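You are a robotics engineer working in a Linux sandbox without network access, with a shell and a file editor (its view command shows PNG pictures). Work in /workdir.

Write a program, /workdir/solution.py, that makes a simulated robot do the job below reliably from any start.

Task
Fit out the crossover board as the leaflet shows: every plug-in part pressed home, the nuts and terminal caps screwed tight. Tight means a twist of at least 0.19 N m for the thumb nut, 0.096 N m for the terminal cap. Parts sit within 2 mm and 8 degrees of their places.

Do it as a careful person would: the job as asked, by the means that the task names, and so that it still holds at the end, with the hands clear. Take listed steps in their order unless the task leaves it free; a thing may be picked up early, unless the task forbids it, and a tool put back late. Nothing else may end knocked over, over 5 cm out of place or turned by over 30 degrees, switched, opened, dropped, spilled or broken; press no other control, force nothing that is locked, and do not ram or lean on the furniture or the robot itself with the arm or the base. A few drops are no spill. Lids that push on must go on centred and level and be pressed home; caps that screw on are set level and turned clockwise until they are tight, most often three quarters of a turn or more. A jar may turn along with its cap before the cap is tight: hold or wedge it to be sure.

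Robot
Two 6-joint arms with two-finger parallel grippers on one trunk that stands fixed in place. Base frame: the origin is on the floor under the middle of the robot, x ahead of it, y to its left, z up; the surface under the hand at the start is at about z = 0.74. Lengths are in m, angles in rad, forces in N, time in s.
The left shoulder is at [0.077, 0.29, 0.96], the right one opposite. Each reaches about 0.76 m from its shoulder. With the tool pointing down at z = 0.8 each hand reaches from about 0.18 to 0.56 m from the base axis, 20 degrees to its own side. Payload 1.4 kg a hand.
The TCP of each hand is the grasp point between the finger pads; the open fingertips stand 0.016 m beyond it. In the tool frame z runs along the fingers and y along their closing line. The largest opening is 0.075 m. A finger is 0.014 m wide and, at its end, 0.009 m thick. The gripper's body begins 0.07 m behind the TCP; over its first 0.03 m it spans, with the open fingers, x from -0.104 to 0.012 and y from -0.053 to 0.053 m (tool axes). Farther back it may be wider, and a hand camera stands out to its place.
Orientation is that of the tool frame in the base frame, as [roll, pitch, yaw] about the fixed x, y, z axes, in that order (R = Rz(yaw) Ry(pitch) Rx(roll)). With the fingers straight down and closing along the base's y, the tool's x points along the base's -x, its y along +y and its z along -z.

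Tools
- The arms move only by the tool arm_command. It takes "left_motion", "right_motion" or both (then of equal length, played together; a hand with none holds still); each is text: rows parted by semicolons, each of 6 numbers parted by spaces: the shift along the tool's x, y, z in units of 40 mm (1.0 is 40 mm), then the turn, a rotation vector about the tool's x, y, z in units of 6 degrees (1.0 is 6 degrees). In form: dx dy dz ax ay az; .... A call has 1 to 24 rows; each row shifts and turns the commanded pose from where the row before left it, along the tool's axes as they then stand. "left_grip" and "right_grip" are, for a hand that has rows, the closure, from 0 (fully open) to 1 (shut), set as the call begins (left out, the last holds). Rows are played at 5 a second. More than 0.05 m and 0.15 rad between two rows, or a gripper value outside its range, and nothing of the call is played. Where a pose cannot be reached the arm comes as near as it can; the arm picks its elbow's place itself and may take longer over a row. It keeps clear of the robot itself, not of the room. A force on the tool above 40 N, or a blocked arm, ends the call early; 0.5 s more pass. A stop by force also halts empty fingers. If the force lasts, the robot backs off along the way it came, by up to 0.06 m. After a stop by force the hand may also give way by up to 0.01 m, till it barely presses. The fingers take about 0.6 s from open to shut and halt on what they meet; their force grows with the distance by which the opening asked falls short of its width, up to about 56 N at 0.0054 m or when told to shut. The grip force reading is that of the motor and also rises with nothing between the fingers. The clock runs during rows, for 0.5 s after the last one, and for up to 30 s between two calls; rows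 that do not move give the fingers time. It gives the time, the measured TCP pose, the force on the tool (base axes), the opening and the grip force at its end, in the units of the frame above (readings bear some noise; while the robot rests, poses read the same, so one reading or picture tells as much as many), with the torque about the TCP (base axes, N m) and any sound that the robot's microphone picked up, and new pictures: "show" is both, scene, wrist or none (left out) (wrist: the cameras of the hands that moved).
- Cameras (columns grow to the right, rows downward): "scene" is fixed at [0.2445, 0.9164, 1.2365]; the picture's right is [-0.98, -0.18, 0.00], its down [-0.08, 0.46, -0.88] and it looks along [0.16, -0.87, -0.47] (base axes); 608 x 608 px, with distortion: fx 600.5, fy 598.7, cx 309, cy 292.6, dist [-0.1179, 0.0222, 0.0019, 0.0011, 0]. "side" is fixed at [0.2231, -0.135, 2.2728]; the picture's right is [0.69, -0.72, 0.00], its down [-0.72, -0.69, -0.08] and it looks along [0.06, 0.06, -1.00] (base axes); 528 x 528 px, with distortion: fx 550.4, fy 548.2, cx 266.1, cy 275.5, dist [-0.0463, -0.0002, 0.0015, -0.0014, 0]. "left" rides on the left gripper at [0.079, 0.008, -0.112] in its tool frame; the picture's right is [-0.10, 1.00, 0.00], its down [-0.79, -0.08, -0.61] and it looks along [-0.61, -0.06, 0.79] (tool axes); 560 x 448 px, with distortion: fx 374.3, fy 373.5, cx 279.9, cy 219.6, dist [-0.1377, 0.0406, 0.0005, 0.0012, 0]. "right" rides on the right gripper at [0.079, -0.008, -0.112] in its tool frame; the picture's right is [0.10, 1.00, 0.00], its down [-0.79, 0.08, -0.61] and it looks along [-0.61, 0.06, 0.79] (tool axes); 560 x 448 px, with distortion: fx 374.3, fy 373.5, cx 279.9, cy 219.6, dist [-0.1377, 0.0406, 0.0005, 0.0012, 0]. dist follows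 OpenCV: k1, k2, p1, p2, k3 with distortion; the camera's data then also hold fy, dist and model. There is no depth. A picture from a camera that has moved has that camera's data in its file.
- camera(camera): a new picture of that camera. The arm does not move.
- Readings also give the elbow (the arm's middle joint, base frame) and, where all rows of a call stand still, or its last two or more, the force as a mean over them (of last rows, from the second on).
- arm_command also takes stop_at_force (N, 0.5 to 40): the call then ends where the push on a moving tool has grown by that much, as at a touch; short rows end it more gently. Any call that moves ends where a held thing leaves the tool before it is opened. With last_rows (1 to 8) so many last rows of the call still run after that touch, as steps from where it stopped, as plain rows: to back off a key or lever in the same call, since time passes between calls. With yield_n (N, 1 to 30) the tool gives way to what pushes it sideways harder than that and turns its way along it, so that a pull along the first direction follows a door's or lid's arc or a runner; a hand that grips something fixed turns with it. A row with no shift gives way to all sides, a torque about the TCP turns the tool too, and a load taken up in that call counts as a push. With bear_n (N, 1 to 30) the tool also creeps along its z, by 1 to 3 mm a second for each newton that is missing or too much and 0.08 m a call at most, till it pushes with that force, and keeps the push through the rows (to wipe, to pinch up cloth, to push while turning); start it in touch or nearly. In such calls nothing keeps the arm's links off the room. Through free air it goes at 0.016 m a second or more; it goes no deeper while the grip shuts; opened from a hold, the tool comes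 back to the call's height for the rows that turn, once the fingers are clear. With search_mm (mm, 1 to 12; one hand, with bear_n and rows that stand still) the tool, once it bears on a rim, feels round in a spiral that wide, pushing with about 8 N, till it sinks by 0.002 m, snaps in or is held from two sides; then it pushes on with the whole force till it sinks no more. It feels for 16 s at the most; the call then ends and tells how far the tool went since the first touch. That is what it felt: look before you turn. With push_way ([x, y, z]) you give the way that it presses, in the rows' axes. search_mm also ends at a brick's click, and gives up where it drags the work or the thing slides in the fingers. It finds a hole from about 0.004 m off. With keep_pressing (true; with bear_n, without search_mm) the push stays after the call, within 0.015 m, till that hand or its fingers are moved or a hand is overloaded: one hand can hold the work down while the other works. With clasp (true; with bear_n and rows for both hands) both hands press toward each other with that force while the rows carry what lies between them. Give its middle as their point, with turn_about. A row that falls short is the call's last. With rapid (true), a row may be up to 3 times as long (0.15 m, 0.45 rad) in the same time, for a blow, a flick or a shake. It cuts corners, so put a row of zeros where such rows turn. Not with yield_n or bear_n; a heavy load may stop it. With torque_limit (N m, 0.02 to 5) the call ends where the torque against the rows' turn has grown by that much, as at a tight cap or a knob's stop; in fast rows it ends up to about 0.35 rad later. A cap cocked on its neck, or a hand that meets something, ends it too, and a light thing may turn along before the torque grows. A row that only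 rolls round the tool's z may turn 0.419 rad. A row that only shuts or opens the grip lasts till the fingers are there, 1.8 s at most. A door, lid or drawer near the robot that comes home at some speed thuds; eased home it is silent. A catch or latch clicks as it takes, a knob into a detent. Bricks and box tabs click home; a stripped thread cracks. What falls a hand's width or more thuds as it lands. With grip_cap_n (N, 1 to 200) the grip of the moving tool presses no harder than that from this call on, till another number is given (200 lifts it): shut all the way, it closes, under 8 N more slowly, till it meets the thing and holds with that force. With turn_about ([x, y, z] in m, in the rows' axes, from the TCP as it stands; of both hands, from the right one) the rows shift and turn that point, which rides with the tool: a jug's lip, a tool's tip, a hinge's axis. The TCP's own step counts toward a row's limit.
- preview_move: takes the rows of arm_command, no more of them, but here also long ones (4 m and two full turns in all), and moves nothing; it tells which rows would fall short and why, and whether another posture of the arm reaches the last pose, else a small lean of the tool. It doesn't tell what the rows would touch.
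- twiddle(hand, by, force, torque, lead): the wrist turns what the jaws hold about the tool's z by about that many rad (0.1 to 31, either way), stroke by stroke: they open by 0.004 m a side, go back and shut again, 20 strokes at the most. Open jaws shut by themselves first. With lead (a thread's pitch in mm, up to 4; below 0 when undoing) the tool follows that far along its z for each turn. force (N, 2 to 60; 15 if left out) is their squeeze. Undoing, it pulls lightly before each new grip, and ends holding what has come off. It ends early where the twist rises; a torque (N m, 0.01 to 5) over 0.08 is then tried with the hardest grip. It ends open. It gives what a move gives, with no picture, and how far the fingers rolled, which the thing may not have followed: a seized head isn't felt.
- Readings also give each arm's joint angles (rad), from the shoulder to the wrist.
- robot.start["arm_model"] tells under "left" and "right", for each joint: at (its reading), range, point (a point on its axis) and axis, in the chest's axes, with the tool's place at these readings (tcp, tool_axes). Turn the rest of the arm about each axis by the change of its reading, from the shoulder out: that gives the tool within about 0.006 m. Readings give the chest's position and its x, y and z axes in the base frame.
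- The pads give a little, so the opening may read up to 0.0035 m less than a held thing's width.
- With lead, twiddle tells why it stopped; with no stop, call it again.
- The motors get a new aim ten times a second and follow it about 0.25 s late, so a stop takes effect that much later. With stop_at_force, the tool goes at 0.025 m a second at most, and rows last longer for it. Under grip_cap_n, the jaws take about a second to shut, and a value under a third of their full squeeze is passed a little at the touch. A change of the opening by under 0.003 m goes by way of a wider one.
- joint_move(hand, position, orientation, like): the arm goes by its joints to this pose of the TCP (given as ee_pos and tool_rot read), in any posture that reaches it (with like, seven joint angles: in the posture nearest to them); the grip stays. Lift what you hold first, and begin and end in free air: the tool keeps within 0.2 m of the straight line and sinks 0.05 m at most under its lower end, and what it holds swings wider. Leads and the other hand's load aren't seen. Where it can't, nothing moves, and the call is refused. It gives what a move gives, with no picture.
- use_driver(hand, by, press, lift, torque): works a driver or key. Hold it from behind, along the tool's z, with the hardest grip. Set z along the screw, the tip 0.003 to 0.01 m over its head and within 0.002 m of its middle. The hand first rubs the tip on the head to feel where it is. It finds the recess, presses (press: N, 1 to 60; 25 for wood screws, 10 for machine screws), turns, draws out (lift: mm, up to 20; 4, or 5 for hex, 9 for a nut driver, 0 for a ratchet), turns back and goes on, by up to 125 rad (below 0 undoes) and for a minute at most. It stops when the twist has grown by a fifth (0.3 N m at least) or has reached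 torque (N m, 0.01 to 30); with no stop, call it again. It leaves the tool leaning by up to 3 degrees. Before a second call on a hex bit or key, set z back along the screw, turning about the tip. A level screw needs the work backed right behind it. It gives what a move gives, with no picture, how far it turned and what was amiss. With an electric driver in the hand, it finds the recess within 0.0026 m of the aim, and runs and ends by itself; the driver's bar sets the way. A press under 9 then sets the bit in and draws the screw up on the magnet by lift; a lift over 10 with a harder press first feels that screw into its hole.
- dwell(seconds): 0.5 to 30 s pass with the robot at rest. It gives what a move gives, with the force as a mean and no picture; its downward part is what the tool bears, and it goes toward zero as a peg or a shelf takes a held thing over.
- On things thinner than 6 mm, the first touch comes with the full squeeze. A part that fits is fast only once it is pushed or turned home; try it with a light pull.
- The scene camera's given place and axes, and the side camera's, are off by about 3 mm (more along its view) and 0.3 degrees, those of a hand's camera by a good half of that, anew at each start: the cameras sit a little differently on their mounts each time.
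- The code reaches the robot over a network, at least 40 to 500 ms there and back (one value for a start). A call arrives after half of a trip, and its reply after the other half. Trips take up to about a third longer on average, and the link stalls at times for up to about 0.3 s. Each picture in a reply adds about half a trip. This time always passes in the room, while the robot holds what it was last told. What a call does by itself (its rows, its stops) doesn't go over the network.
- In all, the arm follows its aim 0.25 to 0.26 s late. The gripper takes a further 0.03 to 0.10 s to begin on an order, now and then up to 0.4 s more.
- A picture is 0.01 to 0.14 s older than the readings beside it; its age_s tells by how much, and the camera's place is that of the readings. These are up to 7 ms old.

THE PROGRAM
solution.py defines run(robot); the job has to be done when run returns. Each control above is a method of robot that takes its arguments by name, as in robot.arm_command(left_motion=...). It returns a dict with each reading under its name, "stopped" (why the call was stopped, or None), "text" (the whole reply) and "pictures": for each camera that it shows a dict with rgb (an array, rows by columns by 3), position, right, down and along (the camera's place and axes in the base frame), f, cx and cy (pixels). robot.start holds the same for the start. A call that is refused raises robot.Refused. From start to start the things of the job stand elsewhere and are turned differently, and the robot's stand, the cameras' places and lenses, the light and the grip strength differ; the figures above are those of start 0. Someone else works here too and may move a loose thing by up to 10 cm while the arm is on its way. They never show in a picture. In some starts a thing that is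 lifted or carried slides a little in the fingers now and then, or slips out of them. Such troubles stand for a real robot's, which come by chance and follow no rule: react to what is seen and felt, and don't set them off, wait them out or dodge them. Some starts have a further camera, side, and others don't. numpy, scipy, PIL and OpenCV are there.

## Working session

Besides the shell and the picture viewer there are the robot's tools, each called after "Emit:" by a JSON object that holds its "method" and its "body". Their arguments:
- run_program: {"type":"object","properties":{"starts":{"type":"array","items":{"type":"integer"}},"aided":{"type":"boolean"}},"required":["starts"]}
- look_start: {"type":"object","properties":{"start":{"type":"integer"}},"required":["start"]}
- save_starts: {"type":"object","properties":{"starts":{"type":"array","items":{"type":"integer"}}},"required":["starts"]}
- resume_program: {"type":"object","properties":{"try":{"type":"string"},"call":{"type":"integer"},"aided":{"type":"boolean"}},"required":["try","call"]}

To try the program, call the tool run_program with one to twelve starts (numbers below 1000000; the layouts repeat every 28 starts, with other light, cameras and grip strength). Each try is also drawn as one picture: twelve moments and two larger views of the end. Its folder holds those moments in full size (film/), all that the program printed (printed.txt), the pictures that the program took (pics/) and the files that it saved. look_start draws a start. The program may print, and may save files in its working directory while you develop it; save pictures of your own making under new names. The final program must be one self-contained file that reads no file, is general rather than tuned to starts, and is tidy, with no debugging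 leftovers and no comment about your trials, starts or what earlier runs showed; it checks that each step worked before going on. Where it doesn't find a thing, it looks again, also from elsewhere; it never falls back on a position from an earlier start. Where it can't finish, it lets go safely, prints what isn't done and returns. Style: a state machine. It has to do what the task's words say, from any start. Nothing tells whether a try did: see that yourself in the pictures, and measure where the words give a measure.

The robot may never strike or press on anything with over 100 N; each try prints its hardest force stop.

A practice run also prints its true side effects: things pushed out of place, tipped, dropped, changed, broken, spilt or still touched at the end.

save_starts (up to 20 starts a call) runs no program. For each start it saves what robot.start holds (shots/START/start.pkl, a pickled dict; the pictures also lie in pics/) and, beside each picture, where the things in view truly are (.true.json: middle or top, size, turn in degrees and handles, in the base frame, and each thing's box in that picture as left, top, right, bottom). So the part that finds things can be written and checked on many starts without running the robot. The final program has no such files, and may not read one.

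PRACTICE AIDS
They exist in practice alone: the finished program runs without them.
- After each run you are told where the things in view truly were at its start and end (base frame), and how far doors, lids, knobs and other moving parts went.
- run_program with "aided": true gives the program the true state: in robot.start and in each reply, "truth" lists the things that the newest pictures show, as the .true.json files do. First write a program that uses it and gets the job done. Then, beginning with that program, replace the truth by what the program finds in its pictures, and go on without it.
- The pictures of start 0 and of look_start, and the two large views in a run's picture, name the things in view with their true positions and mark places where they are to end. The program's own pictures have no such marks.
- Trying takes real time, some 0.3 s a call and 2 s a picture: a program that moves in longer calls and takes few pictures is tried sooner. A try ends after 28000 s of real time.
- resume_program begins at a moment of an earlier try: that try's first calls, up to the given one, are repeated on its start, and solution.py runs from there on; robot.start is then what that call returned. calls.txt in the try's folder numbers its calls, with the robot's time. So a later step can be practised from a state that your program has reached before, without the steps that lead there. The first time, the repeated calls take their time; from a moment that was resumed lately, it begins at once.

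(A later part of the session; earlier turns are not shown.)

```bash
cd /workdir; cat src/c_view.py src/f_fit.py src/f_paint.py
```

```text
from b_model import *
from functools import lru_cache


# ----------------------------------------------------------------- pictures

class View:
    """A picture, with its camera's pose in the board frame, a mask of what the gripper leaves free,
    and the things that may stand in the way."""

    def __init__(self, picture, pose):
        self.rgb = np.ascontiguousarray(picture['rgb'])
        self.pose = pose
        self.focal = np.array([picture['f'], picture.get('fy', picture['f'])])
        self.centre = np.array([picture['cx'], picture['cy']])
        self.dist = np.array(picture.get('dist', np.zeros(5)), float)
        self.free = np.ones(self.rgb.shape[:2], np.uint8)
        self.hands = []

    @property
    @lru_cache(5)
    def light(self):
        return np.log(self.rgb.astype(np.float32) + 25)

    @property
    def eye(self):
        return self.pose[:3, 3]

    def pixels(self, local):
        """Pixels of points in the camera's frame; points behind or far beside it land outside the picture."""
        depth = np.maximum(local[..., 2], 1e-3)
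        x, y = local[..., 0] / depth, local[..., 1] / depth
        r2 = x * x + y * y
        k1, k2, p1, p2 = self.dist[:4]
        gain = 1 + np.minimum(r2, 1.5) * (k1 + k2 * np.minimum(r2, 1.5))
        uv = np.stack([x * gain + 2 * p1 * x * y + p2 * (r2 + 2 * x * x),
                       y * gain + 2 * p2 * x * y + p1 * (r2 + 2 * y * y)], -1)
        return np.where(r2[..., None] < 4, uv * self.focal + self.centre, -999.0)

    def project(self, points):
        return self.pixels((points - self.eye) @ self.pose[:3, :3])

    def rays(self, uv):
        uv = np.asarray(uv, float)
        K = np.array([[self.focal[0], 0, self.centre[0]], [0, self.focal[1], self.centre[1]], [0, 0, 1]])
        flat = cv2.undistortPoints(uv.reshape(-1, 1, 2), K, self.dist).reshape(uv.shape)
        return unit(np.concatenate([flat, np.ones(uv.shape[:-1] + (1,))], -1)) @ self.pose[:3, :3].T

    def on_level(self, uv, z):
        rays = self.rays(uv)
        return self.eye + rays * ((z - self.eye[2]) / np.minimum(rays[..., 2:], -1e-3))

    def sees(self, uv):
        return sample(self.free, uv, cv2.INTER_NEAREST) > 0

    def in_sight(self, points, solids=()):
        """Whether the points lie in the picture, hidden neither by a hand nor by one of the solids."""
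        uv = self.project(points)
        seen = np.all((uv > 4) & (uv < np.array(self.rgb.shape[1::-1]) - 5), -1)
        for thing in self.hands + list(solids):
            seen[seen] = ~thing.hides(self.eye, points[seen], 0.3)
        return seen

    def cover(self, balls):
        """Mask out what the balls (rows of x, y, z and radius) may hide."""
        local = (balls[:, :3] - self.eye) @ self.pose[:3, :3]
        for (u, v), depth, radius in zip(self.pixels(local), local[:, 2], balls[:, 3] + 10):
            if u > -900 and depth > radius:
                cv2.circle(self.free, (int(u), int(v)), int(self.focal[0] * radius / depth), 0, -1)

    def scale(self, point):
        """Pixels per mm at a point."""
        return self.focal[0] / norm(point - self.eye)


def sample(image, uv, how=cv2.INTER_LINEAR):
    flat = uv.reshape(-1, 2).astype(np.float32)
    rows = np.zeros((len(flat) // 512 + 1) * 512 * 2, np.float32).reshape(-1, 2)
    rows[:len(flat)] = flat
    out = cv2.remap(image, rows.reshape(-1, 512, 2), None, how)
    return out.reshape((-1,) + image.shape[2:])[:len(flat)].reshape(uv.shape[:-1] + image.shape[2:])


def camera_pose(picture):
    return frame(picture['right'], picture['along'], 1000 * np.asarray(picture['position']))


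def stroke(a, b, count=6):
    return np.linspace(a, b, count)


def arcs(centre, radius, pieces, count=6):
    angles = 2 * np.pi * (np.arange(pieces)[:, None] + np.linspace(0.08, 0.92, count)) / pieces
    return list(np.asarray(centre) + radius * np.stack([np.cos(angles), np.sin(angles), 0 * angles], -1))


def normals(uv):
    """Unit normals to strokes of pixels."""
    along = unit(np.gradient(uv, axis=-2))
    return np.stack([along[..., 1], -along[..., 0]], -1)


def profiles(image, uv, across, weights, offsets):
    """The picture across each stroke, averaged along the stroke."""
    values = sample(image, uv[:, :, None] + across[:, :, None] * offsets[:, None])
    weights = (weights / (weights.sum(1, keepdims=True) + 1e-9)).astype(np.float32)
    return np.einsum('nk,nk...->n...', weights, values)


def peaks(response, offsets, preference):
    """Offset and height of the best peak of each row."""
    inner = response[:, 1:-1]
    is_peak = (inner >= response[:, :-2]) & (inner > response[:, 2:])
    best = np.argmax(np.where(is_peak, inner * preference[1:-1], -1), 1)
    rows = np.arange(len(response))
    left, top, right = (response[rows, best + k] for k in range(3))
    fraction = np.clip(0.5 * (left - right) / np.minimum(left - 2 * top + right, -1e-9), -0.5, 0.5)
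    return offsets[best + 1] + fraction * (offsets[1] - offsets[0]), top * is_peak[rows, best]


# --------------------------------------------------------- finding the board

def board_marks():
    """Strokes along the board's white print, and along the brass rings of its sockets."""
    lines, rings = [], []
    for place in PLACES:
        x, y, (half_x, half_y, _) = place.x, place.y, place.kind.half + 1.8
        if place.kind.pitch:
            for side in (-1, 1):
                lines.append(stroke([x - half_x + 1.5, y + side * half_y, 0], [x + half_x - 1.5, y + side * half_y, 0]))
                for end in (-1, 1):
                    lines.append(stroke([x + side * half_x, y + end, 0], [x + side * half_x, y + end * (half_y - 1.5), 0]))
                rings += arcs([x, y + side * place.kind.pitch / 2, SOCKET_TOP], 2.6, 4)
        elif place.z == 0:
            lines += arcs([x, y, 0], half_x - 0.6, 12)
    return np.array(lines), np.array(rings)


PRINT_LINES, BRASS_RINGS = board_marks()


def match_marks(view, solids, radius):
    """Offsets of the board's marks from where the view's pose puts them."""
    offsets = np.arange(-radius - 2.5, radius + 2.6, 0.5)
    found = []
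    for marks, channel, least in ((PRINT_LINES, 2, 0.07), (BRASS_RINGS, 0, 0.1)):
        uv = view.project(marks)
        across = normals(uv)
        seen = view.sees(uv + radius * across) & view.sees(uv - radius * across)
        if marks is BRASS_RINGS:
            seen &= (radius < 3) & (norm(uv[:, 0] - uv[:, -1]) > 5)[:, None]
        keep = seen.sum(1) >= 4
        marks, uv, across, seen = marks[keep], uv[keep], across[keep], seen[keep]
        for solid in solids:
            seen &= ~solid.hides(view.eye, marks + [0, 0, 0.6], 0.5)
        keep = seen.sum(1) >= 4
        marks, uv, across, seen = marks[keep], uv[keep], across[keep], seen[keep]
        if not len(marks):
            continue
        p = profiles(view.light[..., channel], uv, across, seen, offsets)
        ridge = p[:, 4:-4] - 0.5 * (p[:, :-8] + p[:, 8:])
        ridge *= (p[:, 4:-4] > p[:, :-8]) & (p[:, 4:-4] > p[:, 8:])
        offset, height = peaks(ridge, offsets[4:-4], 1 / (1 + (offsets[4:-4] / radius) ** 2))
        middle = np.round((seen * np.arange(6)).sum(1) / seen.sum(1)).astype(int)
        rows = np.arange(len(marks))
        target = (uv[rows, middle] * across[rows, middle]).sum(-1) + offset
        found.append((marks[rows, middle], across[rows, middle], target, height > least))
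    if not found:
        return None
    return [np.concatenate(column) for column in zip(*found)]


def track_board(view, solids, spread):
    """Refine the view's pose on the board's marks, from within spread mm.

    Returns the pose and its information matrix (for a twist in the camera's frame), or None."""
    first = view.pose
    pivot = shift([0, 0, 150])
    prior = np.diag(1 / np.array([spread] * 3 + [spread / 200] * 3) ** 2)
    steps = np.vstack([np.zeros(6), np.diag([0.1] * 3 + [0.001] * 3)])
    state, result = np.zeros(6), None
    radii = [r for r in (12, 8, 5) if r <= 2.5 * spread + 2] + [3, 2]
    for radius in radii:
        matches = match_marks(view, solids, radius)
        if matches is None or matches[3].sum() < 10:
            result = None
            break
        points, across, target = (column[matches[3]] for column in matches[:3])
        for width in np.geomspace(radius / 2, max(radius / 8, 0.4), 4):
            poses = first @ pivot @ twist(state + steps) @ inv(pivot)
            error = (view.pixels(apply(inv(poses), points)) * across).sum(-1) - target
            J = (error[1:] - error[0]).T / steps[1:].diagonal()
            weight = 1 / (1 + (error[0] / width) ** 2) ** 2 / 0.4 ** 2
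            information = J.T @ (J * weight[:, None])
            state = state - np.linalg.solve(information + prior, J.T @ (weight * error[0]) + prior @ state)
        view.pose = first @ pivot @ twist(state) @ inv(pivot)
        good = np.sum(np.abs(error[0]) < 0.7)
        result = (view.pose, information, good, len(matches[3])) if good >= max(10, 0.45 * len(matches[3])) else None
    view.pose = first
    return result


def board_sketch(step):
    """A top view of the board and its rails: how brown they are, and their dark and white details."""
    x, y = np.meshgrid(np.arange(-125, 125, step), np.arange(-180, 280, step), indexing='ij')
    grid = np.stack([x, y, np.full(x.shape, -5.0)], -1)
    brown = np.any([solid.distance(grid) < 0 for solid in BOARD + RAILS], 0).astype(np.float32)
    detail = -np.any([solid.distance(grid + [0, 0, 9]) < 0.5 for solid in FITTINGS], 0).astype(np.float32)
    cells = np.round((PRINT_LINES.reshape(-1, 3)[:, :2] - grid[0, 0, :2]) / step).astype(int)
    detail[cells[:, 0], cells[:, 1]] += 0.4
    return np.dstack([brown, detail]), grid[0, 0, :2]


def search_board(view, area, tilts=(0.0,), yaws=np.arange(-12, 13, 3) * DEG):
    """Guesses, best first, at the camera's true pose, with the board's middle within area of where it is expected."""
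    step = 3.0
    sketch, corner = board_sketch(step)
    x, y = np.meshgrid(np.arange(corner[0] - area, 125 + area, step), np.arange(corner[1] - area, 280 + area, step),
                       indexing='ij')
    grid = np.stack([x, y, 0 * x], -1)
    sketch = cv2.GaussianBlur(sketch, (0, 0), 1.0)
    light = np.log(view.rgb.astype(np.float32) + 15)
    pivot = tuple(-corner[::-1] / step)
    guesses = []
    for tilt in tilts:
        pose = view.pose @ turn(0, tilt)
        uv = view.pixels(apply(inv(pose), grid))
        seen = view.sees(uv).astype(np.float32)
        top = sample(light, uv)
        brown = np.clip(top[..., 0] - top[..., 2] - 0.1, 0, 0.4) / 0.4
        brown = cv2.GaussianBlur((brown - 0.4) * seen, (0, 0), 1.0)
        grey = top.mean(-1)
        surround = cv2.GaussianBlur(grey * seen, (0, 0), 4) / (cv2.GaussianBlur(seen, (0, 0), 4) + 1e-3)
        detail = cv2.GaussianBlur(np.clip(grey - surround, -0.5, 0.5) * seen, (0, 0), 0.7)
        for yaw in yaws:
            turned = cv2.warpAffine(sketch, cv2.getRotationMatrix2D(pivot, yaw / DEG, 1), sketch.shape[1::-1])
            score = cv2.matchTemplate(np.dstack([brown, detail]), (turned - np.float32([0.5, 0])) * np.float32([1, 25]),
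                                      cv2.TM_CCORR)
            i, j = np.unravel_index(np.argmax(score), score.shape)
            board = shift([i * step - area, j * step - area, 0]) @ turn(2, yaw)
            guesses.append((score[i, j], inv(board) @ pose))
    return [pose for _, pose in sorted(guesses, key=lambda guess: -guess[0])]


# ------------------------------------------------------- finding the leaflet
# Leaflet frame: origin in the middle of its lower edge, y along that edge, z up the sheet, x into it.

LEAFLET_SLANT = 29.5 * DEG
LEAFLET_PANELS = [(140, 225, 55, 30, 2), (3, 212, 43, 23, 1), (-135, 212, 43, 23, 1),
                  (139, 127, 46, 25, 1), (0, 127, 46, 25, 1), (-160, 128, 45, 26, 1),
                  (153, 42, 52, 28, 1), (-2, 45, 56, 31, 2), (-142, 43, 54, 34, 2)]


def leaflet_probes():
    """Pairs of points on a picture of the leaflet and on the white paper beside it, with their weights."""
    pairs, weights = [], []
    for y, z, half_y, half_z, weight in LEAFLET_PANELS:
        for a, b in ((1, 0), (-1, 0), (0.5, 1), (-0.5, -1), (0.5, -1)):
            edge, out = np.array([0, y + a * half_y, z + b * half_z]), np.array([0, int(a), b])
            if abs(edge[1]) < 195:
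                pairs.append([edge - 14 * out, edge + 9 * out])
                weights.append(weight)
    return np.array(pairs), np.array(weights)


def search_leaflet(views, low, high):
    """The pose of the leaflet, which stands on the table between the corners low and high."""
    pairs, weights = leaflet_probes()
    blurred = [cv2.GaussianBlur(view.light[..., 2], (0, 0), 4 * view.scale(np.array([250, 0, 100]))) for view in views]
    low, high = np.array([*low, -28 * DEG]), np.array([*high, 28 * DEG])
    for step in np.outer([12, 4], [1, 1, 0.33 * DEG]):
        places = np.stack(np.meshgrid(*map(np.arange, low, high, step)), -1).reshape(-1, 3)
        poses = shift(places * [1, 1, 0] + TABLE * EZ) @ turn(2, places[:, 2]) @ turn(1, LEAFLET_SLANT)
        points, scores = apply(poses, pairs.reshape(-1, 3)).astype(np.float32), 0
        for view, image in zip(views, blurred):
            uv = view.project(points).reshape(len(poses), -1, 2, 2)
            values = sample(image, uv)
            scores += (np.clip(values[..., 1] - values[..., 0], -0.3, 0.25) - 0.04) * view.sees(uv).all(-1) @ weights
        low, high = (places[np.argmax(scores)] + sign * 1.4 * step for sign in (-1, 1))
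    return poses[np.argmax(scores)]
from e_hand import *
from functools import lru_cache


# ------------------------------------------------- fitting things to pictures

def match_edges(view, strokes, seen, radius):
    """For each stroke in sight: its index, a point on it, its normal, and the place and strength of the nearest edge."""
    index = np.flatnonzero(seen.sum(1) >= 3)
    uv = view.project(strokes[index])
    across = normals(uv)
    offsets = np.arange(-radius - 1.5, radius + 1.6, 0.5)
    p = profiles(view.light, uv, across, seen[index], offsets)
    offset, height = peaks(np.sqrt(norm(p[:, 4:] - p[:, :-4])), offsets[2:-2], 1 / (1 + 0.6 * (offsets[2:-2] / radius) ** 2))
    rows = np.arange(len(index))
    middle = np.round((seen[index] * np.arange(seen.shape[1])).sum(1) / seen[index].sum(1)).astype(int)
    return index, middle, across[rows, middle], (uv[rows, middle] * across[rows, middle]).sum(-1) + offset, height ** 2


def fit_edges(views, outline, first, spread, radii, growth=0.0):
    """Move a thing from the pose first until its outline lies on the views' edges.

    outline(view, pose) gives strokes in the thing's frame and which of their points are in sight; the rows of
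    spread are the twists by which first may be off, and growth is the share by which its size may be off.
    Returns the pose, the share of the outline that found an edge, and the information matrix."""
< truncated lines 306-317 >
...) >= 3):
                index, middle, across, target, strength = match_edges(view, apply(placed(state), strokes), seen, radius)
                matches.append((view, strokes[index, middle], across, target, np.clip(strength / 0.05 - 0.3, 0, 1)))
        if not matches:
            return first, 0.0, np.linalg.inv(spread.T @ spread)
        trust = np.concatenate([match[-1] for match in matches])
        for width in np.geomspace(radius / 1.5, max(radius / 5, 0.6), 3):
            poses = placed(state + steps)
            error = np.hstack([(view.project(apply(poses, points)) * across).sum(-1) - target
                               for view, points, across, target, _ in matches])
            J = (error[1:] - error[0]).T / 1e-3
            weight = trust / (1 + (error[0] / width) ** 2) ** 2 / 0.6 ** 2
            matrix = J.T @ (J * weight[:, None]) + np.eye(7)
            change = -np.linalg.solve(matrix, J.T @ (weight * error[0]) + state)
            state = state + change
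        support = np.sum(trust / (1 + ((error[0] + J @ change) / 0.9) ** 2)) / (len(trust) + 2)
    return first @ twist(state[:6] @ spread), support, np.linalg.inv(spread) @ matrix[:6, :6] @ np.linalg.inv(spread).T


def fit_seat(view, side, opening):
    """The pose of a hand's camera in the tool frame and its information, from the open fingers in its picture."""
    strokes = apply(inv(MOUNT[side]), hand_outline(side, opening))
    seen = np.ones(strokes.shape[:2], bool)
    fits = [fit_edges([view], lambda *_: (strokes, seen), view.pose @ shift([0, *step]), np.diag(SEAT_SPREAD),
                      (12, 8, 5, 3, 2)) for step in ((0, 0), (2, -2.5), (-2, 2.5))]
    pose, support, information = max(fits, key=lambda fit: fit[1])
    return MOUNT[side] @ inv(pose) @ view.pose, support, information


@lru_cache(None)
def body_edges(kind):
    """Strokes along a part's edges, with the normals of the two faces that meet there."""
    half, edges = kind.half, []
    if kind.round:
        for z in kind.flank:
            edges += [(arc, np.sign(z) * EZ + 0 * arc, unit(arc * [1, 1, 0])) for arc in arcs([0, 0, z], half[0], 12)]
    else:
        for axis, b, c in np.array([(EX, EY, EZ), (EY, EZ, EX), (EZ, EX, EY)]):
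            for m, n in ((b, c), (b, -c), (-b, c), (-b, -c)):
                for end in (-1, 1):
                    line = stroke(m + n + 0.08 * end * axis, m + n + 0.82 * end * axis) * half
                    edges.append((line, m + 0 * line, n + 0 * line))
    return [np.array(column) for column in zip(*edges)]


def part_outline(kind, eye):
    """Strokes along the edges of a part, and which of their points face the eye; eyes may be stacked."""
    strokes, m, n = body_edges(kind)
    way = unit(eye[..., None, None, :] - strokes)
    a, b = (way * m).sum(-1, keepdims=True), (way * n).sum(-1, keepdims=True)
    facing = np.maximum(a, b)[..., 0] > 0.04
    outward = unit(np.where(a * b < 0, np.abs(b) * m + np.abs(a) * n, m + n))
    strokes = strokes + kind.bevel * (outward - m - n) * ((m * n).sum(-1, keepdims=True) < 0.5)
    if kind.round and kind.half[2] > 8:
        radius, distance = kind.half[0], np.hypot(eye[..., 0], eye[..., 1])[..., None]
        angle = np.arctan2(eye[..., 1], eye[..., 0])[..., None] + np.arccos(radius / np.maximum(distance, radius)) * [1, 1, -1, -1]
        heights = np.outer([1, -1, 1, -1], np.linspace(0.08, 0.82, 6)) * kind.half[2]
        flanks = np.stack(np.broadcast_arrays(radius * np.cos(angle)[..., None], radius * np.sin(angle)[..., None], heights), -1)
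        strokes = np.concatenate([strokes, flanks], -3)
        facing = np.concatenate([facing, np.broadcast_to((distance > 2 * radius)[..., None], flanks.shape[:-1])], -2)
    return strokes, facing


def fit_part(kind, views, first, spread, solids=(), radii=(5, 3, 2)):
    def outline(view, pose):
        strokes, seen = part_outline(kind, apply(inv(pose), view.eye))
        points = apply(pose, strokes)
        uv = view.project(points)
        seen = seen & (norm(uv[:, 0] - uv[:, -1]) > 3)[:, None]
        seen[seen] = view.in_sight(points[seen], solids)
        return strokes, seen

    return fit_edges(views, outline, first, spread, radii, 0.025)


def pin_strokes(kind):
    top = -kind.half[2]
    return np.array([stroke([0, y, top - 1.5], [0, y, top - PIN_LENGTH + 1]) for y in (kind.pitch / 2, -kind.pitch / 2)])


def pin_evidence(kind, views, poses, solids=()):
    """For each pose, how well the views bear out pins where that pose puts them; below zero speaks against it."""
    offsets = np.arange(-4, 4.1, 0.5)
    total = np.zeros(len(poses))
    for view in views:
        points = apply(poses, pin_strokes(kind).reshape(-1, 3)).reshape(len(poses), 2, -1, 3)
        seen = view.in_sight(points, solids)
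        for k, pose in enumerate(poses):
            seen[k] &= ~Solid(pose, kind.half, kind.round).hides(view.eye, points[k], 0.4)
        points, seen = points.reshape(-1, 6, 3), seen.reshape(-1, 6)
        uv = view.project(points)
        across = normals(uv) * max(view.scale(points[0, 0]) / 2, 0.8)
        p = profiles(view.light.mean(-1), uv, across, seen, offsets)
        rest = np.abs(p - np.linspace(p[:, :2].mean(1), p[:, -2:].mean(1), len(offsets), axis=1))
        ridge = np.sqrt(np.mean(rest[:, 4:-4] ** 2, 1)) - 0.4 * np.abs(p[:, :2].mean(1) - p[:, -2:].mean(1))
        weight = seen.mean(1) * np.clip(norm(uv[:, 0] - uv[:, -1]) / 6, 0, 1)
        total += (weight * np.clip(ridge / 0.04 - 1, -1, 2)).reshape(-1, 2).sum(1)
    return total


def edge_maps(view, middle, zoom, size):
    """How strong an edge of each of eight directions is near each pixel of a scaled square of the picture."""
    span = int(size / zoom) + 1
    patch = cv2.resize(cv2.getRectSubPix(view.rgb, (span, span), tuple(middle)), (size, size), interpolation=cv2.INTER_AREA)
    light = cv2.GaussianBlur(np.log(patch.astype(np.float32) + 25), (0, 0), 0.8)
    gx, gy = (cv2.Sobel(light, cv2.CV_32F, *order, scale=0.25) for order in ((1, 0), (0, 1)))
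    strength = [norm(gx * np.float32(np.cos(a)) + gy * np.float32(np.sin(a))) for a in np.arange(8) * np.pi / 8]
    maps = [np.maximum(strength[k] - 1.5 * strength[k - 4] - 0.012, 0) for k in range(8)]
    return np.array([cv2.GaussianBlur(cv2.dilate(m / (m + 0.05), np.ones((3, 3))), (0, 0), 1.0) for m in maps]), size / span


def outline_scores(kind, views, poses, moves, solids, grain=1.6):
    """How well the part's outline meets edges in the views, for each of the poses shifted by each of the moves.

    The pictures are looked at with grain pixels to the mm at most."""
    centre = poses[:, :3, 3].mean(0)
    total, weights = np.zeros((len(poses), len(moves))), np.full(len(poses), 1e-6)
    for view in views:
        strokes, facing = part_outline(kind, apply(inv(poses), view.eye[None])[:, 0])
        points = apply(poses, strokes[:, :, [1, 4]].reshape(len(poses), -1, 3)).reshape(len(poses), -1, 2, 3)
        uv, middle, scale = view.project(points), view.project(centre), view.scale(centre)
        along = uv[:, :, 1] - uv[:, :, 0]
        weight = (facing[:, :, [1, 4]] & view.sees(uv)) * np.minimum(norm(along) / scale, 6)[..., None]
        for solid in solids:
            if solid.distance(centre) < 50:
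                weight[weight > 0] *= ~solid.hides(view.eye, points[weight > 0], -2.5)
        if not weight.any() or middle[0] < -200:
            continue
        direction = np.round(np.arctan2(along[..., 0], -along[..., 1]) / (np.pi / 8)).astype(int) % 8
        steps, zoom = view.project(centre + moves) - middle, min(grain / scale, 1)
        size = 2 * int(zoom * (1.3 * scale * (norm(kind.half) + 10) + np.abs(steps).max())) + 1
        maps, zoom = edge_maps(view, middle, zoom, size)
        cells, steps = np.round(zoom * (uv - middle)).astype(int) + size // 2, np.round(zoom * steps).astype(int) @ [1, size]
        index = ((direction[..., None] * size + cells[..., 1]) * size + cells[..., 0]).reshape(len(poses), -1)
        weight = weight.reshape(len(poses), -1).astype(np.float32)
        steps, back = np.unique(steps, return_inverse=True)
        for k in range(len(poses)):
            used = weight[k] > 0
            total[k] += (maps.take(index[k, used] + steps[:, None], mode='clip') @ weight[k, used])[back]
        weights += weight.sum(1)
    return total / (weights + 0.15 * np.median(weights))[:, None]


def leaning_poses(kind, centre):
    """Turns in all directions, as far as the body's outline tells them apart."""
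    heights = (np.arange(110) + 0.5) / 110
    axes = turn(2, np.arange(110) * np.pi * (3 - np.sqrt(5))) @ turn(1, np.arccos(heights))
    rolls = turn(2, np.zeros(1) if kind.round else np.arange(0, 180, 13.9) * DEG)
    return shift(centre) @ (axes[:, None] @ rolls).reshape(-1, 4, 4)


def resting_poses(kind, x, y, level):
    """The ways in which a part can rest on a level surface, as far as its body's outline tells them apart."""
    sides = [turn(1, np.pi / 2)] + [turn(0, np.pi / 2)] * (not kind.round)
    poses = []
    for side in sides + [np.eye(4)]:
        yaws = np.zeros(1) if kind.round and side[2, 2] > 0.9 else np.arange(0, 180, 7.5) * DEG
        poses += list(shift([x, y, level + np.abs(side[2, :3]) @ kind.half]) @ turn(2, yaws) @ side)
    return np.array(poses)


def spread_along(axes, shifts, turns):
    """A spread in mm and degrees along the columns of axes, which are given in the thing's frame."""
    return np.kron(np.eye(2), axes[:3, :3].T) * np.concatenate([shifts, np.multiply(turns, DEG)])[:, None]


def best_few(poses, moves, scores, count):
    chosen = np.argsort(-scores.max(1))[:count]
    return shift(moves[scores[chosen].argmax(1)]) @ poses[chosen]


def square_grid(reach, step, heights=(0,)):
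    line = np.arange(-round(reach / step), round(reach / step) + 1) * step
    return np.stack(np.meshgrid(line, line, heights), -1).reshape(-1, 3).astype(float)


def pin_variants(kind, pose):
    """The poses that give a part's body the same outline."""
    if kind.round:
        return np.concatenate([pose @ turn(0, flip) @ turn(2, np.arange(0, 180, 4) * DEG) for flip in (0, np.pi)])
    return pose @ turn(0, np.arange(0, 360, 90 if kind.size[1] == kind.size[2] else 180) * DEG)
from f_fit import *


# ------------------------------------------------- telling things by their colour

HUES = {'red': (1, 9, 0.4), 'orange': (21.5, 4.5, 0.55), 'brass': (39.5, 4, 0.5), 'yellow': (47, 5, 0.6),
        'green': (139, 20, 0.3), 'blue': (225, 12, 0.42), 'purple': (268, 16, 0.3)}
COLOURS = list(HUES) + ['white', 'grey', 'black']


def ramp(value, low, high):
    return np.clip((value - low) / (high - low), 0, 1)


@lru_cache(5)
def tones(view):
    """Pictures of hue, saturation and value (the table's is one), of neutrality, of detail and of the light around."""
    pixels = view.rgb[::5, ::5][view.free[::5, ::5] > 0].astype(np.float32)
    plain = pixels[(np.ptp(pixels, axis=1) < 0.2 * pixels.max(1)) & (pixels.max(1) > 80) & (pixels.max(1) < 252)]
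    table = np.median(plain, 0) if len(plain) > 300 else np.float32([170] * 3)
    hsv = cv2.cvtColor(cv2.GaussianBlur(view.rgb.astype(np.float32), (0, 0), 0.7) / table, cv2.COLOR_RGB2HSV)
    neutral = ramp(hsv[..., 1] * np.minimum(hsv[..., 2] / 0.4, 1), 0.24, 0.14)
    fine = np.log(hsv[..., 2] + 0.1)
    detail = np.abs(fine - cv2.GaussianBlur(fine, (0, 0), 2)) * cv2.erode(neutral * view.free, np.ones((5, 5)))
    around = np.where((view.free > 0) & (neutral > 0.5), 100 * hsv[..., 2], 95)[::4, ::4].clip(65, 255).astype(np.uint8)
    return hsv, neutral, cv2.GaussianBlur(detail, (0, 0), 2), cv2.medianBlur(around, 25)


def paint(view, points):
    """How much each of the points looks like each of the colours."""
    hsv, neutral, detail, around = tones(view)
    uv = view.project(points)
    hue, strength, value = np.moveaxis(sample(hsv, uv, cv2.INTER_NEAREST), -1, 0)
    relative = 100 * value / np.maximum(sample(around, uv / 4), 1)
    neutral, detail = sample(neutral, uv), sample(detail, uv)
    shares = [ramp(np.abs(wrap(hue - middle, 360)), 1.4 * width, 0.7 * width) * ramp(strength, least - 0.12, least)
              * ramp(value, 0.12, 0.25) for middle, width, least in HUES.values()]
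    shares += [neutral * ramp(relative, 1.05, 1.22), neutral * ramp(detail, 0.008, 0.025) * ramp(value, 0.3, 0.5),
               neutral * ramp(value, 0.65, 0.5) * ramp(relative, 0.8, 0.6)]
    return np.stack(shares, -1)


def colour_maps(views, grid, solids):
    """How much of each colour the views show at each point of the grid, and how well they show the point at all."""
    total, weights = np.zeros(grid.shape[:-1] + (len(COLOURS),), np.float32), np.zeros(grid.shape[:-1], np.float32)
    for view in views:
        way = view.eye - grid
        weight = ramp(way[..., 2] / norm(way), 0.55, 0.8) * ramp(norm(way), 520, 300) * view.sees(view.project(grid))
        for solid in solids:
            near = (weight > 0) & np.all(np.abs(grid - solid.centre)[..., :2] < solid.extent[:2] + 3 * solid.extent[2] + 12, -1)
            weight[near] *= ~solid.hides(view.eye, grid[near], 2.5)
        seen = weight > 0
        if seen.any():
            total[seen] += weight[seen, None] * paint(view, grid[seen])
            weights += weight
    return total, weights


def colour_spots(kind, total, weights, grid, count):
    """The middles of the patches that have the part's colour and about its size, the clearest first."""
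    radius = kind.half[1:].mean() if kind.pitch else kind.half[0]
    amount, weight = (cv2.GaussianBlur(image, (0, 0), 0.5 * radius / (grid[1, 0, 0] - grid[0, 0, 0]))
                      for image in (total[..., COLOURS.index(kind.colour)].copy(), weights))
    share, spots = amount / (weight + 0.15) * (weights > 0.05), []
    while share.max() > 0.25 and len(spots) < count:
        spots.append(grid.reshape(-1, 3)[np.argmax(share)])
        share[norm(grid - spots[-1]) < 1.8 * radius] = 0
    return spots


def likeness(kind, pose, views, solids=()):
    """How much more of the part's colour there is on its body than around it."""
    corners = part_outline(kind, np.zeros(3))[0][:, 2]
    inside, outside = [], []
    for view in views:
        uv = view.project(apply(pose, corners))
        if np.any(uv < -900):
            continue
        hull, middle = cv2.convexHull(uv.astype(np.float32))[:, 0], uv.mean(0)
        rim = (hull + np.linspace(0, 0.75, 4)[:, None, None] * (np.roll(hull, 1, 0) - hull)).reshape(-1, 2) - middle
        rings = ([0.3 * rim, 0.55 * rim, 0.8 * rim], [rim + 4 * view.scale(pose[:3, 3]) * unit(rim)])
        for shares, ring in zip((inside, outside), rings):
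            points = view.eye + view.rays(middle + np.vstack(ring)) * (norm(view.eye - pose[:3, 3]) - 5)
            points = points[view.in_sight(points, solids)]
            shares += list(paint(view, points)[:, COLOURS.index(kind.colour)])
    return np.sum(inside) / (len(inside) + 10) - 0.7 * np.sum(outside) / (len(outside) + 10)
```

```bash
cd /workdir; sed -n 18,40p src/f_fit.py; cat src/d_calib.py src/e_hand.py src/g_space.py
```

```text
def fit_edges(views, outline, first, spread, radii, growth=0.0):
    """Move a thing from the pose first until its outline lies on the views' edges.

    outline(view, pose) gives strokes in the thing's frame and which of their points are in sight; the rows of
    spread are the twists by which first may be off, and growth is the share by which its size may be off.
    Returns the pose, the share of the outline that found an edge, and the information matrix."""
    def placed(states):
        poses = first @ twist(states[..., :6] @ spread)
        poses[..., :3, :3] *= 1 + growth * states[..., 6:, None]
        return poses

    steps = np.vstack([np.zeros(7), 1e-3 * np.eye(7)])
    state, support, matrix = np.zeros(7), 0.0, np.eye(7)
    for radius in radii:
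        matches = []
        for view in views:
            strokes, seen = outline(view, first @ twist(state[:6] @ spread))
            if np.any(seen.sum(1) >= 3):
                index, middle, across, target, strength = match_edges(view, apply(placed(state), strokes), seen, radius)
                matches.append((view, strokes[index, middle], across, target, np.clip(strength / 0.05 - 0.3, 0, 1)))
        if not matches:
from c_view import *


# -------------------------------------------------------------- calibration

SIDES = ('left', 'right')
ARM_BASE = {'left': shift([60, 300, 960]), 'right': shift([60, -300, 960])}
MOUNT = {side: frame([-0.0975 * sign, 0.9952, 0], [-0.6094, -0.0597 * sign, 0.7906], [79, 8 * sign, -112])
         for side, sign in zip(SIDES, (1, -1))}
PIVOT = shift([0, 0, 150])
SEAT_SPREAD = np.array([1.2, 1.2, 2.0, 0.2 * DEG, 0.2 * DEG, 0.2 * DEG])


def read_pose(reply, side):
    pose = shift(1000 * np.asarray(reply[side + '_ee_pos'], float))
    pose[:3, :3] = Rotation.from_euler('xyz', reply[side + '_tool_rot']).as_matrix()
    return pose


class Calibration:
    """What the joints' readings mean in the board frame, fitted to the hand cameras' views of the board.

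    The unknowns are the board's place and turn, and for each arm the error of its base, the joints' zeros,
    their sag under the arm's weight, their backlash, and the seat of its camera."""

    ARM_USUAL = DEG * np.concatenate([np.zeros(12), [0, 0.1, 0.2, 0.7, 0.5, 0], [-0.1] + [-0.04] * 5, np.zeros(6)])
    ARM_SPREAD = np.concatenate([[2.0] * 3, [0.3 * DEG] * 3, DEG * np.array([1.2, 1.2, 1.2, 3, 3, 3]),
                                 DEG * np.array([0.01, 0.1, 0.1, 0.3, 0.3, 0.01]), [0.04 * DEG] * 6, SEAT_SPREAD])
    USUAL = np.concatenate([[425, 20, 756, 0], ARM_USUAL, ARM_USUAL])
    SPREAD = np.concatenate([[70, 70, 4, 4 * DEG], ARM_SPREAD, ARM_SPREAD])
    MISFIT = np.diag(np.array([0.3] * 3 + [0.08 * DEG] * 3) ** 2)

    def __init__(self):
        self.sightings = {side: [] for side in SIDES}
        self.seats = {}
        self.state = np.zeros(len(self.USUAL))
        self.covariance = np.eye(len(self.USUAL))
        self.arms = self.unpack(self.state)

    def unpack(self, state):
        values = self.USUAL + state * self.SPREAD
        to_board = inv(shift(values[..., :3]) @ turn(2, values[..., 3]))
        arms = {'base': to_board}
        for side, v in zip(SIDES, (values[..., 4:34], values[..., 34:])):
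            arms[side] = dict(origin=to_board @ ARM_BASE[side] @ twist(v[..., :6]), zero=v[..., 6:12], sag=v[..., 12:18],
                              lash=v[..., 18:24], mount=MOUNT[side] @ twist(v[..., 24:]))
        return arms

    def true_joints(self, side, joints, sense=0.0, arms=None):
        arm = (arms or self.arms)[side]
        return joints + arm['zero'] + arm['sag'] * weight_torques(joints) + arm['lash'] * sense

    def tool(self, side, joints, sense=0.0, arms=None):
        return (arms or self.arms)[side]['origin'] @ forward(self.true_joints(side, joints, sense, arms))

    def camera(self, side, joints, sense=0.0, arms=None):
        return self.tool(side, joints, sense, arms) @ (arms or self.arms)[side]['mount']

    def joints(self, side, pose):
        """Readings at which the tool truly has this pose."""
        arm = self.arms[side]
        true = inverse(inv(arm['origin']) @ pose) - arm['zero']
        return true - arm['sag'] * weight_torques(true - arm['sag'] * weight_torques(true))

    def variants(self):
        """The present fit, and one copy of it for a small step in each unknown."""
        steps = np.vstack([np.zeros(len(self.state)), 1e-3 * np.eye(len(self.state))])
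        return self.unpack((self.state + steps)[:, None])

    def doubt(self, side, joints):
        """How far (mm) a point ahead of the camera may lie from where it is expected."""
        poses = self.camera(side, joints, 0.0, self.variants())[:, 0] @ shift([0, 0, 220])
        J = (poses[1:, :3, 3] - poses[0, :3, 3]).T / 1e-3
        return np.sqrt(np.linalg.eigvalsh(J @ self.covariance @ J.T)[-1] + 0.25)

    def add(self, side, joints, sense, pose, information):
        covariance = np.linalg.inv(information + 1e-3 * np.eye(6)) + self.MISFIT
        self.sightings[side].append((joints, sense, inv(pose @ PIVOT), np.linalg.cholesky(np.linalg.inv(covariance)).T))

    def misfits(self, side, arms):
        joints, sense, seen, whiten = (np.array(column) for column in zip(*self.sightings[side]))
        return np.einsum('nij,...nj->...ni', whiten, untwist(seen @ self.camera(side, joints, sense, arms) @ PIVOT))

    def fit(self, rounds=2):
        for _ in range(rounds):
            arms = self.variants()
            matrix, vector = np.eye(len(self.state)), self.state.copy()
            errors = [self.misfits(side, arms) for side in SIDES if self.sightings[side]]
            errors += [untwist(inv(seat) @ arms[side]['mount']) @ whiten.T for side, (seat, whiten) in self.seats.items()]
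            for error in errors:
                size = np.mean(error[0] ** 2, -1, keepdims=True)
                error = error / np.sqrt(1 + size / max(4, 4 * np.median(size)))
                J = (error[1:] - error[0]).reshape(len(self.state), -1) / 1e-3
                matrix += J @ J.T
                vector += J @ error[0].ravel()
            self.covariance = np.linalg.inv(matrix)
            self.state = self.state - self.covariance @ vector
        self.arms = self.unpack(self.state)
from d_calib import *


# ----------------------------------------------------------------- the hand
# Tool frame, with a finger's y counted outwards from its pad. A finger looks like a wedge whose web sweeps back,
# and needs the room of a stack of blocks.

OPEN = 75.0
FINGER_Z = np.array([-68, -52, -40, -20, -12, 0, 8, 14, 16.0])
FINGER_BACK = np.array([-100, -90, -59, -38, -30.5, -19.5, -12, -7, -6])
FINGER_INNER = np.array([4.5, 4.5, 3.6, 1.7, 1.2, 0.45, 0.1, 0.4, 0.9])
FINGER_OUTER = np.array([25, 24.8, 19.9, 11.5, 8.2, 5.5, 4.6, 3, 1.7])
FINGER_FRONT, FINGER_TIP = 6.0, 16.0
HAND_BODY = [block((-104, 9), (-45, 45), (-98, -61)), block((-76, -12), (-32, 32), (-200, -98), True)]
HAND_CAMERA = block((0, 104), (-24, 24), (-142, -100))
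FINGER_BLOCKS = [block((-7, 7), (0, 9), (-14, 16)), block((-29.5, 7), (0.3, 9), (-14, 3.5)), block((-7, 7), (0, 12), (-14, -11.3)),
                 block((-54, 7), (1.3, 18), (-34, -14)), block((-97, 7), (3, 25), (-62, -34))]
FINGER_POINTS = np.array([(x, y, z) for xs, ys, z in [
    ((-7, 0, 7), (0, 9), 16), ((-7, 7), (0, 9), 10), ((7, -14, -22, -29.5), (0.3, 9), 3.5), ((7, -29.5), (0.3, 9), -4),
    ((7, -7), (12,), -11.3), ((7, -5, -17, -29), (18,), -14), ((7,), (0,), -14), ((-41, -54), (1.3, 9.5, 18), -14),
    ((7, -54), (1.3, 18), -24), ((7, -20, -47), (25,), -34), ((-68, -82, -97), (3, 14, 25), -34), ((7, -97), (3, 25), -50)]
    for x in xs for y in ys], float)
BODY_BALLS = np.array([(x, y, -80, 21) for x in (-88, -60, -32, -6) for y in (-32, 0, 32)]
                      + [(-44, 0, -122, 34), (25, 0, -122, 12), (52, 0, -122, 14), (85, 0, -119, 25)], float)


def hand_balls(opening):
    """The hand as balls: rows of x, y, z and radius."""
    finger = np.c_[FINGER_POINTS + [0, opening / 2, 0], np.zeros(len(FINGER_POINTS))]
    return np.vstack([finger, finger * [1, -1, 1, 1], BODY_BALLS])


def wedge_distance(points, opening):
    x, z, out = points[..., 0], points[..., 2], np.abs(points[..., 1]) - opening / 2
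    return np.max([x - FINGER_FRONT, 0.7 * (np.interp(z, FINGER_Z, FINGER_BACK) - x), z - FINGER_TIP, FINGER_Z[0] - z,
                   -out, 0.93 * (out - np.interp(z, FINGER_Z, FINGER_OUTER))], 0)


def hand_distance(points, opening):
    folded = np.stack([points[..., 0], np.abs(points[..., 1]) - opening / 2, points[..., 2]], -1)
    return np.min([solid.distance(folded) for solid in FINGER_BLOCKS]
                  + [solid.distance(points) for solid in HAND_BODY + [HAND_CAMERA]], 0)


class Hand:
    """A hand at some pose, as a thing that hides others."""

    def __init__(self, pose, opening):
        self.pose, self.opening = pose, opening

    def hides(self, eye, points, margin=0.0):
        back = inv(self.pose)
        eye, points = apply(back, eye), apply(back, points)
        steps = np.cumsum(np.geomspace(1, 6, 45))
        along = np.minimum(steps, norm(eye - points)[..., None] - 30)
        way = points[..., None, :] + unit(eye - points)[..., None, :] * along[..., None]
        hidden = np.any(wedge_distance(way, self.opening + 2) < margin + 0.6, -1)
        return hidden | np.any([solid.hides(eye, points, margin) for solid in HAND_BODY], 0)


def hand_mask(view, mount, opening):
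    """Which pixels of a hand's camera look past that hand."""
    rings = [[(x, opening / 2 + y, z) for x in (FINGER_FRONT, back) for y in (0, outer)]
             for z, back, outer in zip(FINGER_Z, FINGER_BACK, FINGER_OUTER)]
    pieces = [np.array(a + b) * [1, sign, 1] for a, b in zip(rings, rings[1:]) for sign in (1, -1)]
    pieces += [np.array([(x, y + step, z) for x in (7, -60) for step in (0, 15) for z in (-62, -95)], float)
               for y in range(-45, 45, 15)]
    covered = np.zeros(view.rgb.shape[:2], np.uint8)
    for piece in pieces:
        uv = view.pixels(apply(inv(mount), piece))
        cv2.fillConvexPoly(covered, cv2.convexHull(uv[uv[:, 0] > -900].round().astype(np.int32)), 1)
    return 1 - cv2.dilate(covered, cv2.getStructuringElement(cv2.MORPH_ELLIPSE, (9, 9)))


def hand_outline(side, opening):
    """Strokes along the open hand's outline, as its own camera sees it."""
    strokes = []
    for sign in (1, -1):
        outer = np.c_[np.full(len(FINGER_Z), FINGER_FRONT), sign * (opening / 2 + FINGER_OUTER), FINGER_Z]
        inner = np.c_[FINGER_BACK, sign * (opening / 2 + FINGER_INNER), FINGER_Z]
        strokes += [stroke(line[k], line[k + 1], 8)[1:-1] for line, first in ((outer, 1), (inner, 3))
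                    for k in range(first, 7)]
        strokes.append(stroke(*[[FINGER_FRONT, sign * (opening / 2 + y), 15.9] for y in (0.9, 1.7)]))
    mirror = [1, 1 if side == 'left' else -1, 1]
    ledges = [((6, 8, -63.05), (6, 14, -63.05)), ((6, 15, -63.05), (6, 21, -63.05)), ((3, -4, -72.1), (3, -16, -72.1))]
    return np.array(strokes + [stroke(a, b) * mirror for a, b in ledges])
from f_paint import *


# --------------------------------------------------------------- free space

TABLE_TOP = block((TABLE_FRONT - 5, 900), (-1500, 1500), (TABLE - 40, TABLE))
PEDESTAL = block((-200, 182), (-465, 465), (770, 870))
BACK_OF_BENCH = block((330, 700), (-900, 900), (TABLE, 110))
LINK_BALLS = [(0, 0.5, 42), (0, 1, 48), (1, 0.25, 40), (1, 0.5, 36), (1, 0.75, 36), (1, 1, 44), (2, 1, 40)]


def place_balls(pose, balls):
    centres = apply(pose, balls[:, :3])
    return np.concatenate([centres, np.broadcast_to(balls[:, 3:], centres.shape[:-1] + (1,))], -1)


def link_balls(joints):
    """An arm up to its wrist as balls, from the arm's base."""
    points = arm_points(joints)
    centres = [points[..., k, :] * (1 - share) + points[..., k + 1, :] * share for k, share, _ in LINK_BALLS]
    outward = -(turn(2, joints[..., 0]) @ turn(1, joints[..., 1:4].sum(-1)))[..., :3, 0]
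    centres += [points[..., 3, :] + 72 * outward, 0.7 * points[..., 2, :] + 0.3 * points[..., 3, :] + 55 * outward]
    radii = np.array([ball[2] for ball in LINK_BALLS] + [44, 36])
    centres = np.stack(centres, -2)
    return np.concatenate([centres, np.broadcast_to(radii[:, None], centres.shape[:-1] + (1,))], -1)


def part_balls(kind):
    """Points on the corners, edges and pins of a part."""
    points = body_edges(kind)[0][:, -1]
    if kind.pitch:
        points = np.vstack([points, [[0, y, -kind.half[2] - PIN_LENGTH] for y in (kind.pitch / 2, -kind.pitch / 2)]])
    return np.c_[points, np.ones(len(points))]


def gaps(balls, solids, reach=30.0):
    """The smallest distance of each set of balls from the solids, as far as reach."""
    flat = balls.reshape(-1, 4)
    best = np.full(len(flat), reach)
    low, high = (flat[:, :3] - flat[:, 3:] - reach).T.copy(), (flat[:, :3] + flat[:, 3:] + reach).T.copy()
    lowest, highest = low.min(1, initial=np.inf), high.max(1, initial=-np.inf)
    for solid in solids:
        bottom, top = solid.centre - solid.extent, solid.centre + solid.extent
        if np.all(lowest < top) and np.all(highest > bottom):
            near = np.flatnonzero((low[2] < top[2]) & (low[1] < top[1]) & (high[1] > bottom[1])
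                                  & (low[0] < top[0]) & (high[0] > bottom[0]))
            best[near] = np.minimum(best[near], solid.distance(flat[near, :3]) - flat[near, 3])
    return best.reshape(balls.shape[:-1]).min(-1, initial=reach)


def ball_gaps(a, b):
    return (norm(a[..., :, None, :3] - b[..., None, :, :3]) - a[..., :, None, 3] - b[..., None, :, 3]).min((-1, -2))


def hand_gaps(balls, pose, opening):
    """The smallest distance of each set of balls from a hand."""
    return (hand_distance(apply(inv(pose), balls[..., :3]), opening) - balls[..., 3]).min(-1)


def interpolate(waypoints, step=0.07):
    """Joint angles in small steps along straight lines between the waypoints."""
    path = [waypoints[0][None]]
    for a, b in zip(waypoints, waypoints[1:]):
        path.append(np.linspace(a, b, int(np.max(np.abs(b - a) * [1.5, 1.5, 1.2, 0.8, 0.6, 0.4]) / step) + 2)[1:])
    return np.vstack(path)


def between(a, b, count):
    """Poses on the straight way from a to b, without a."""
    return a @ twist(np.linspace(0, 1, count + 1)[1:, None] * untwist(inv(a) @ b))
```

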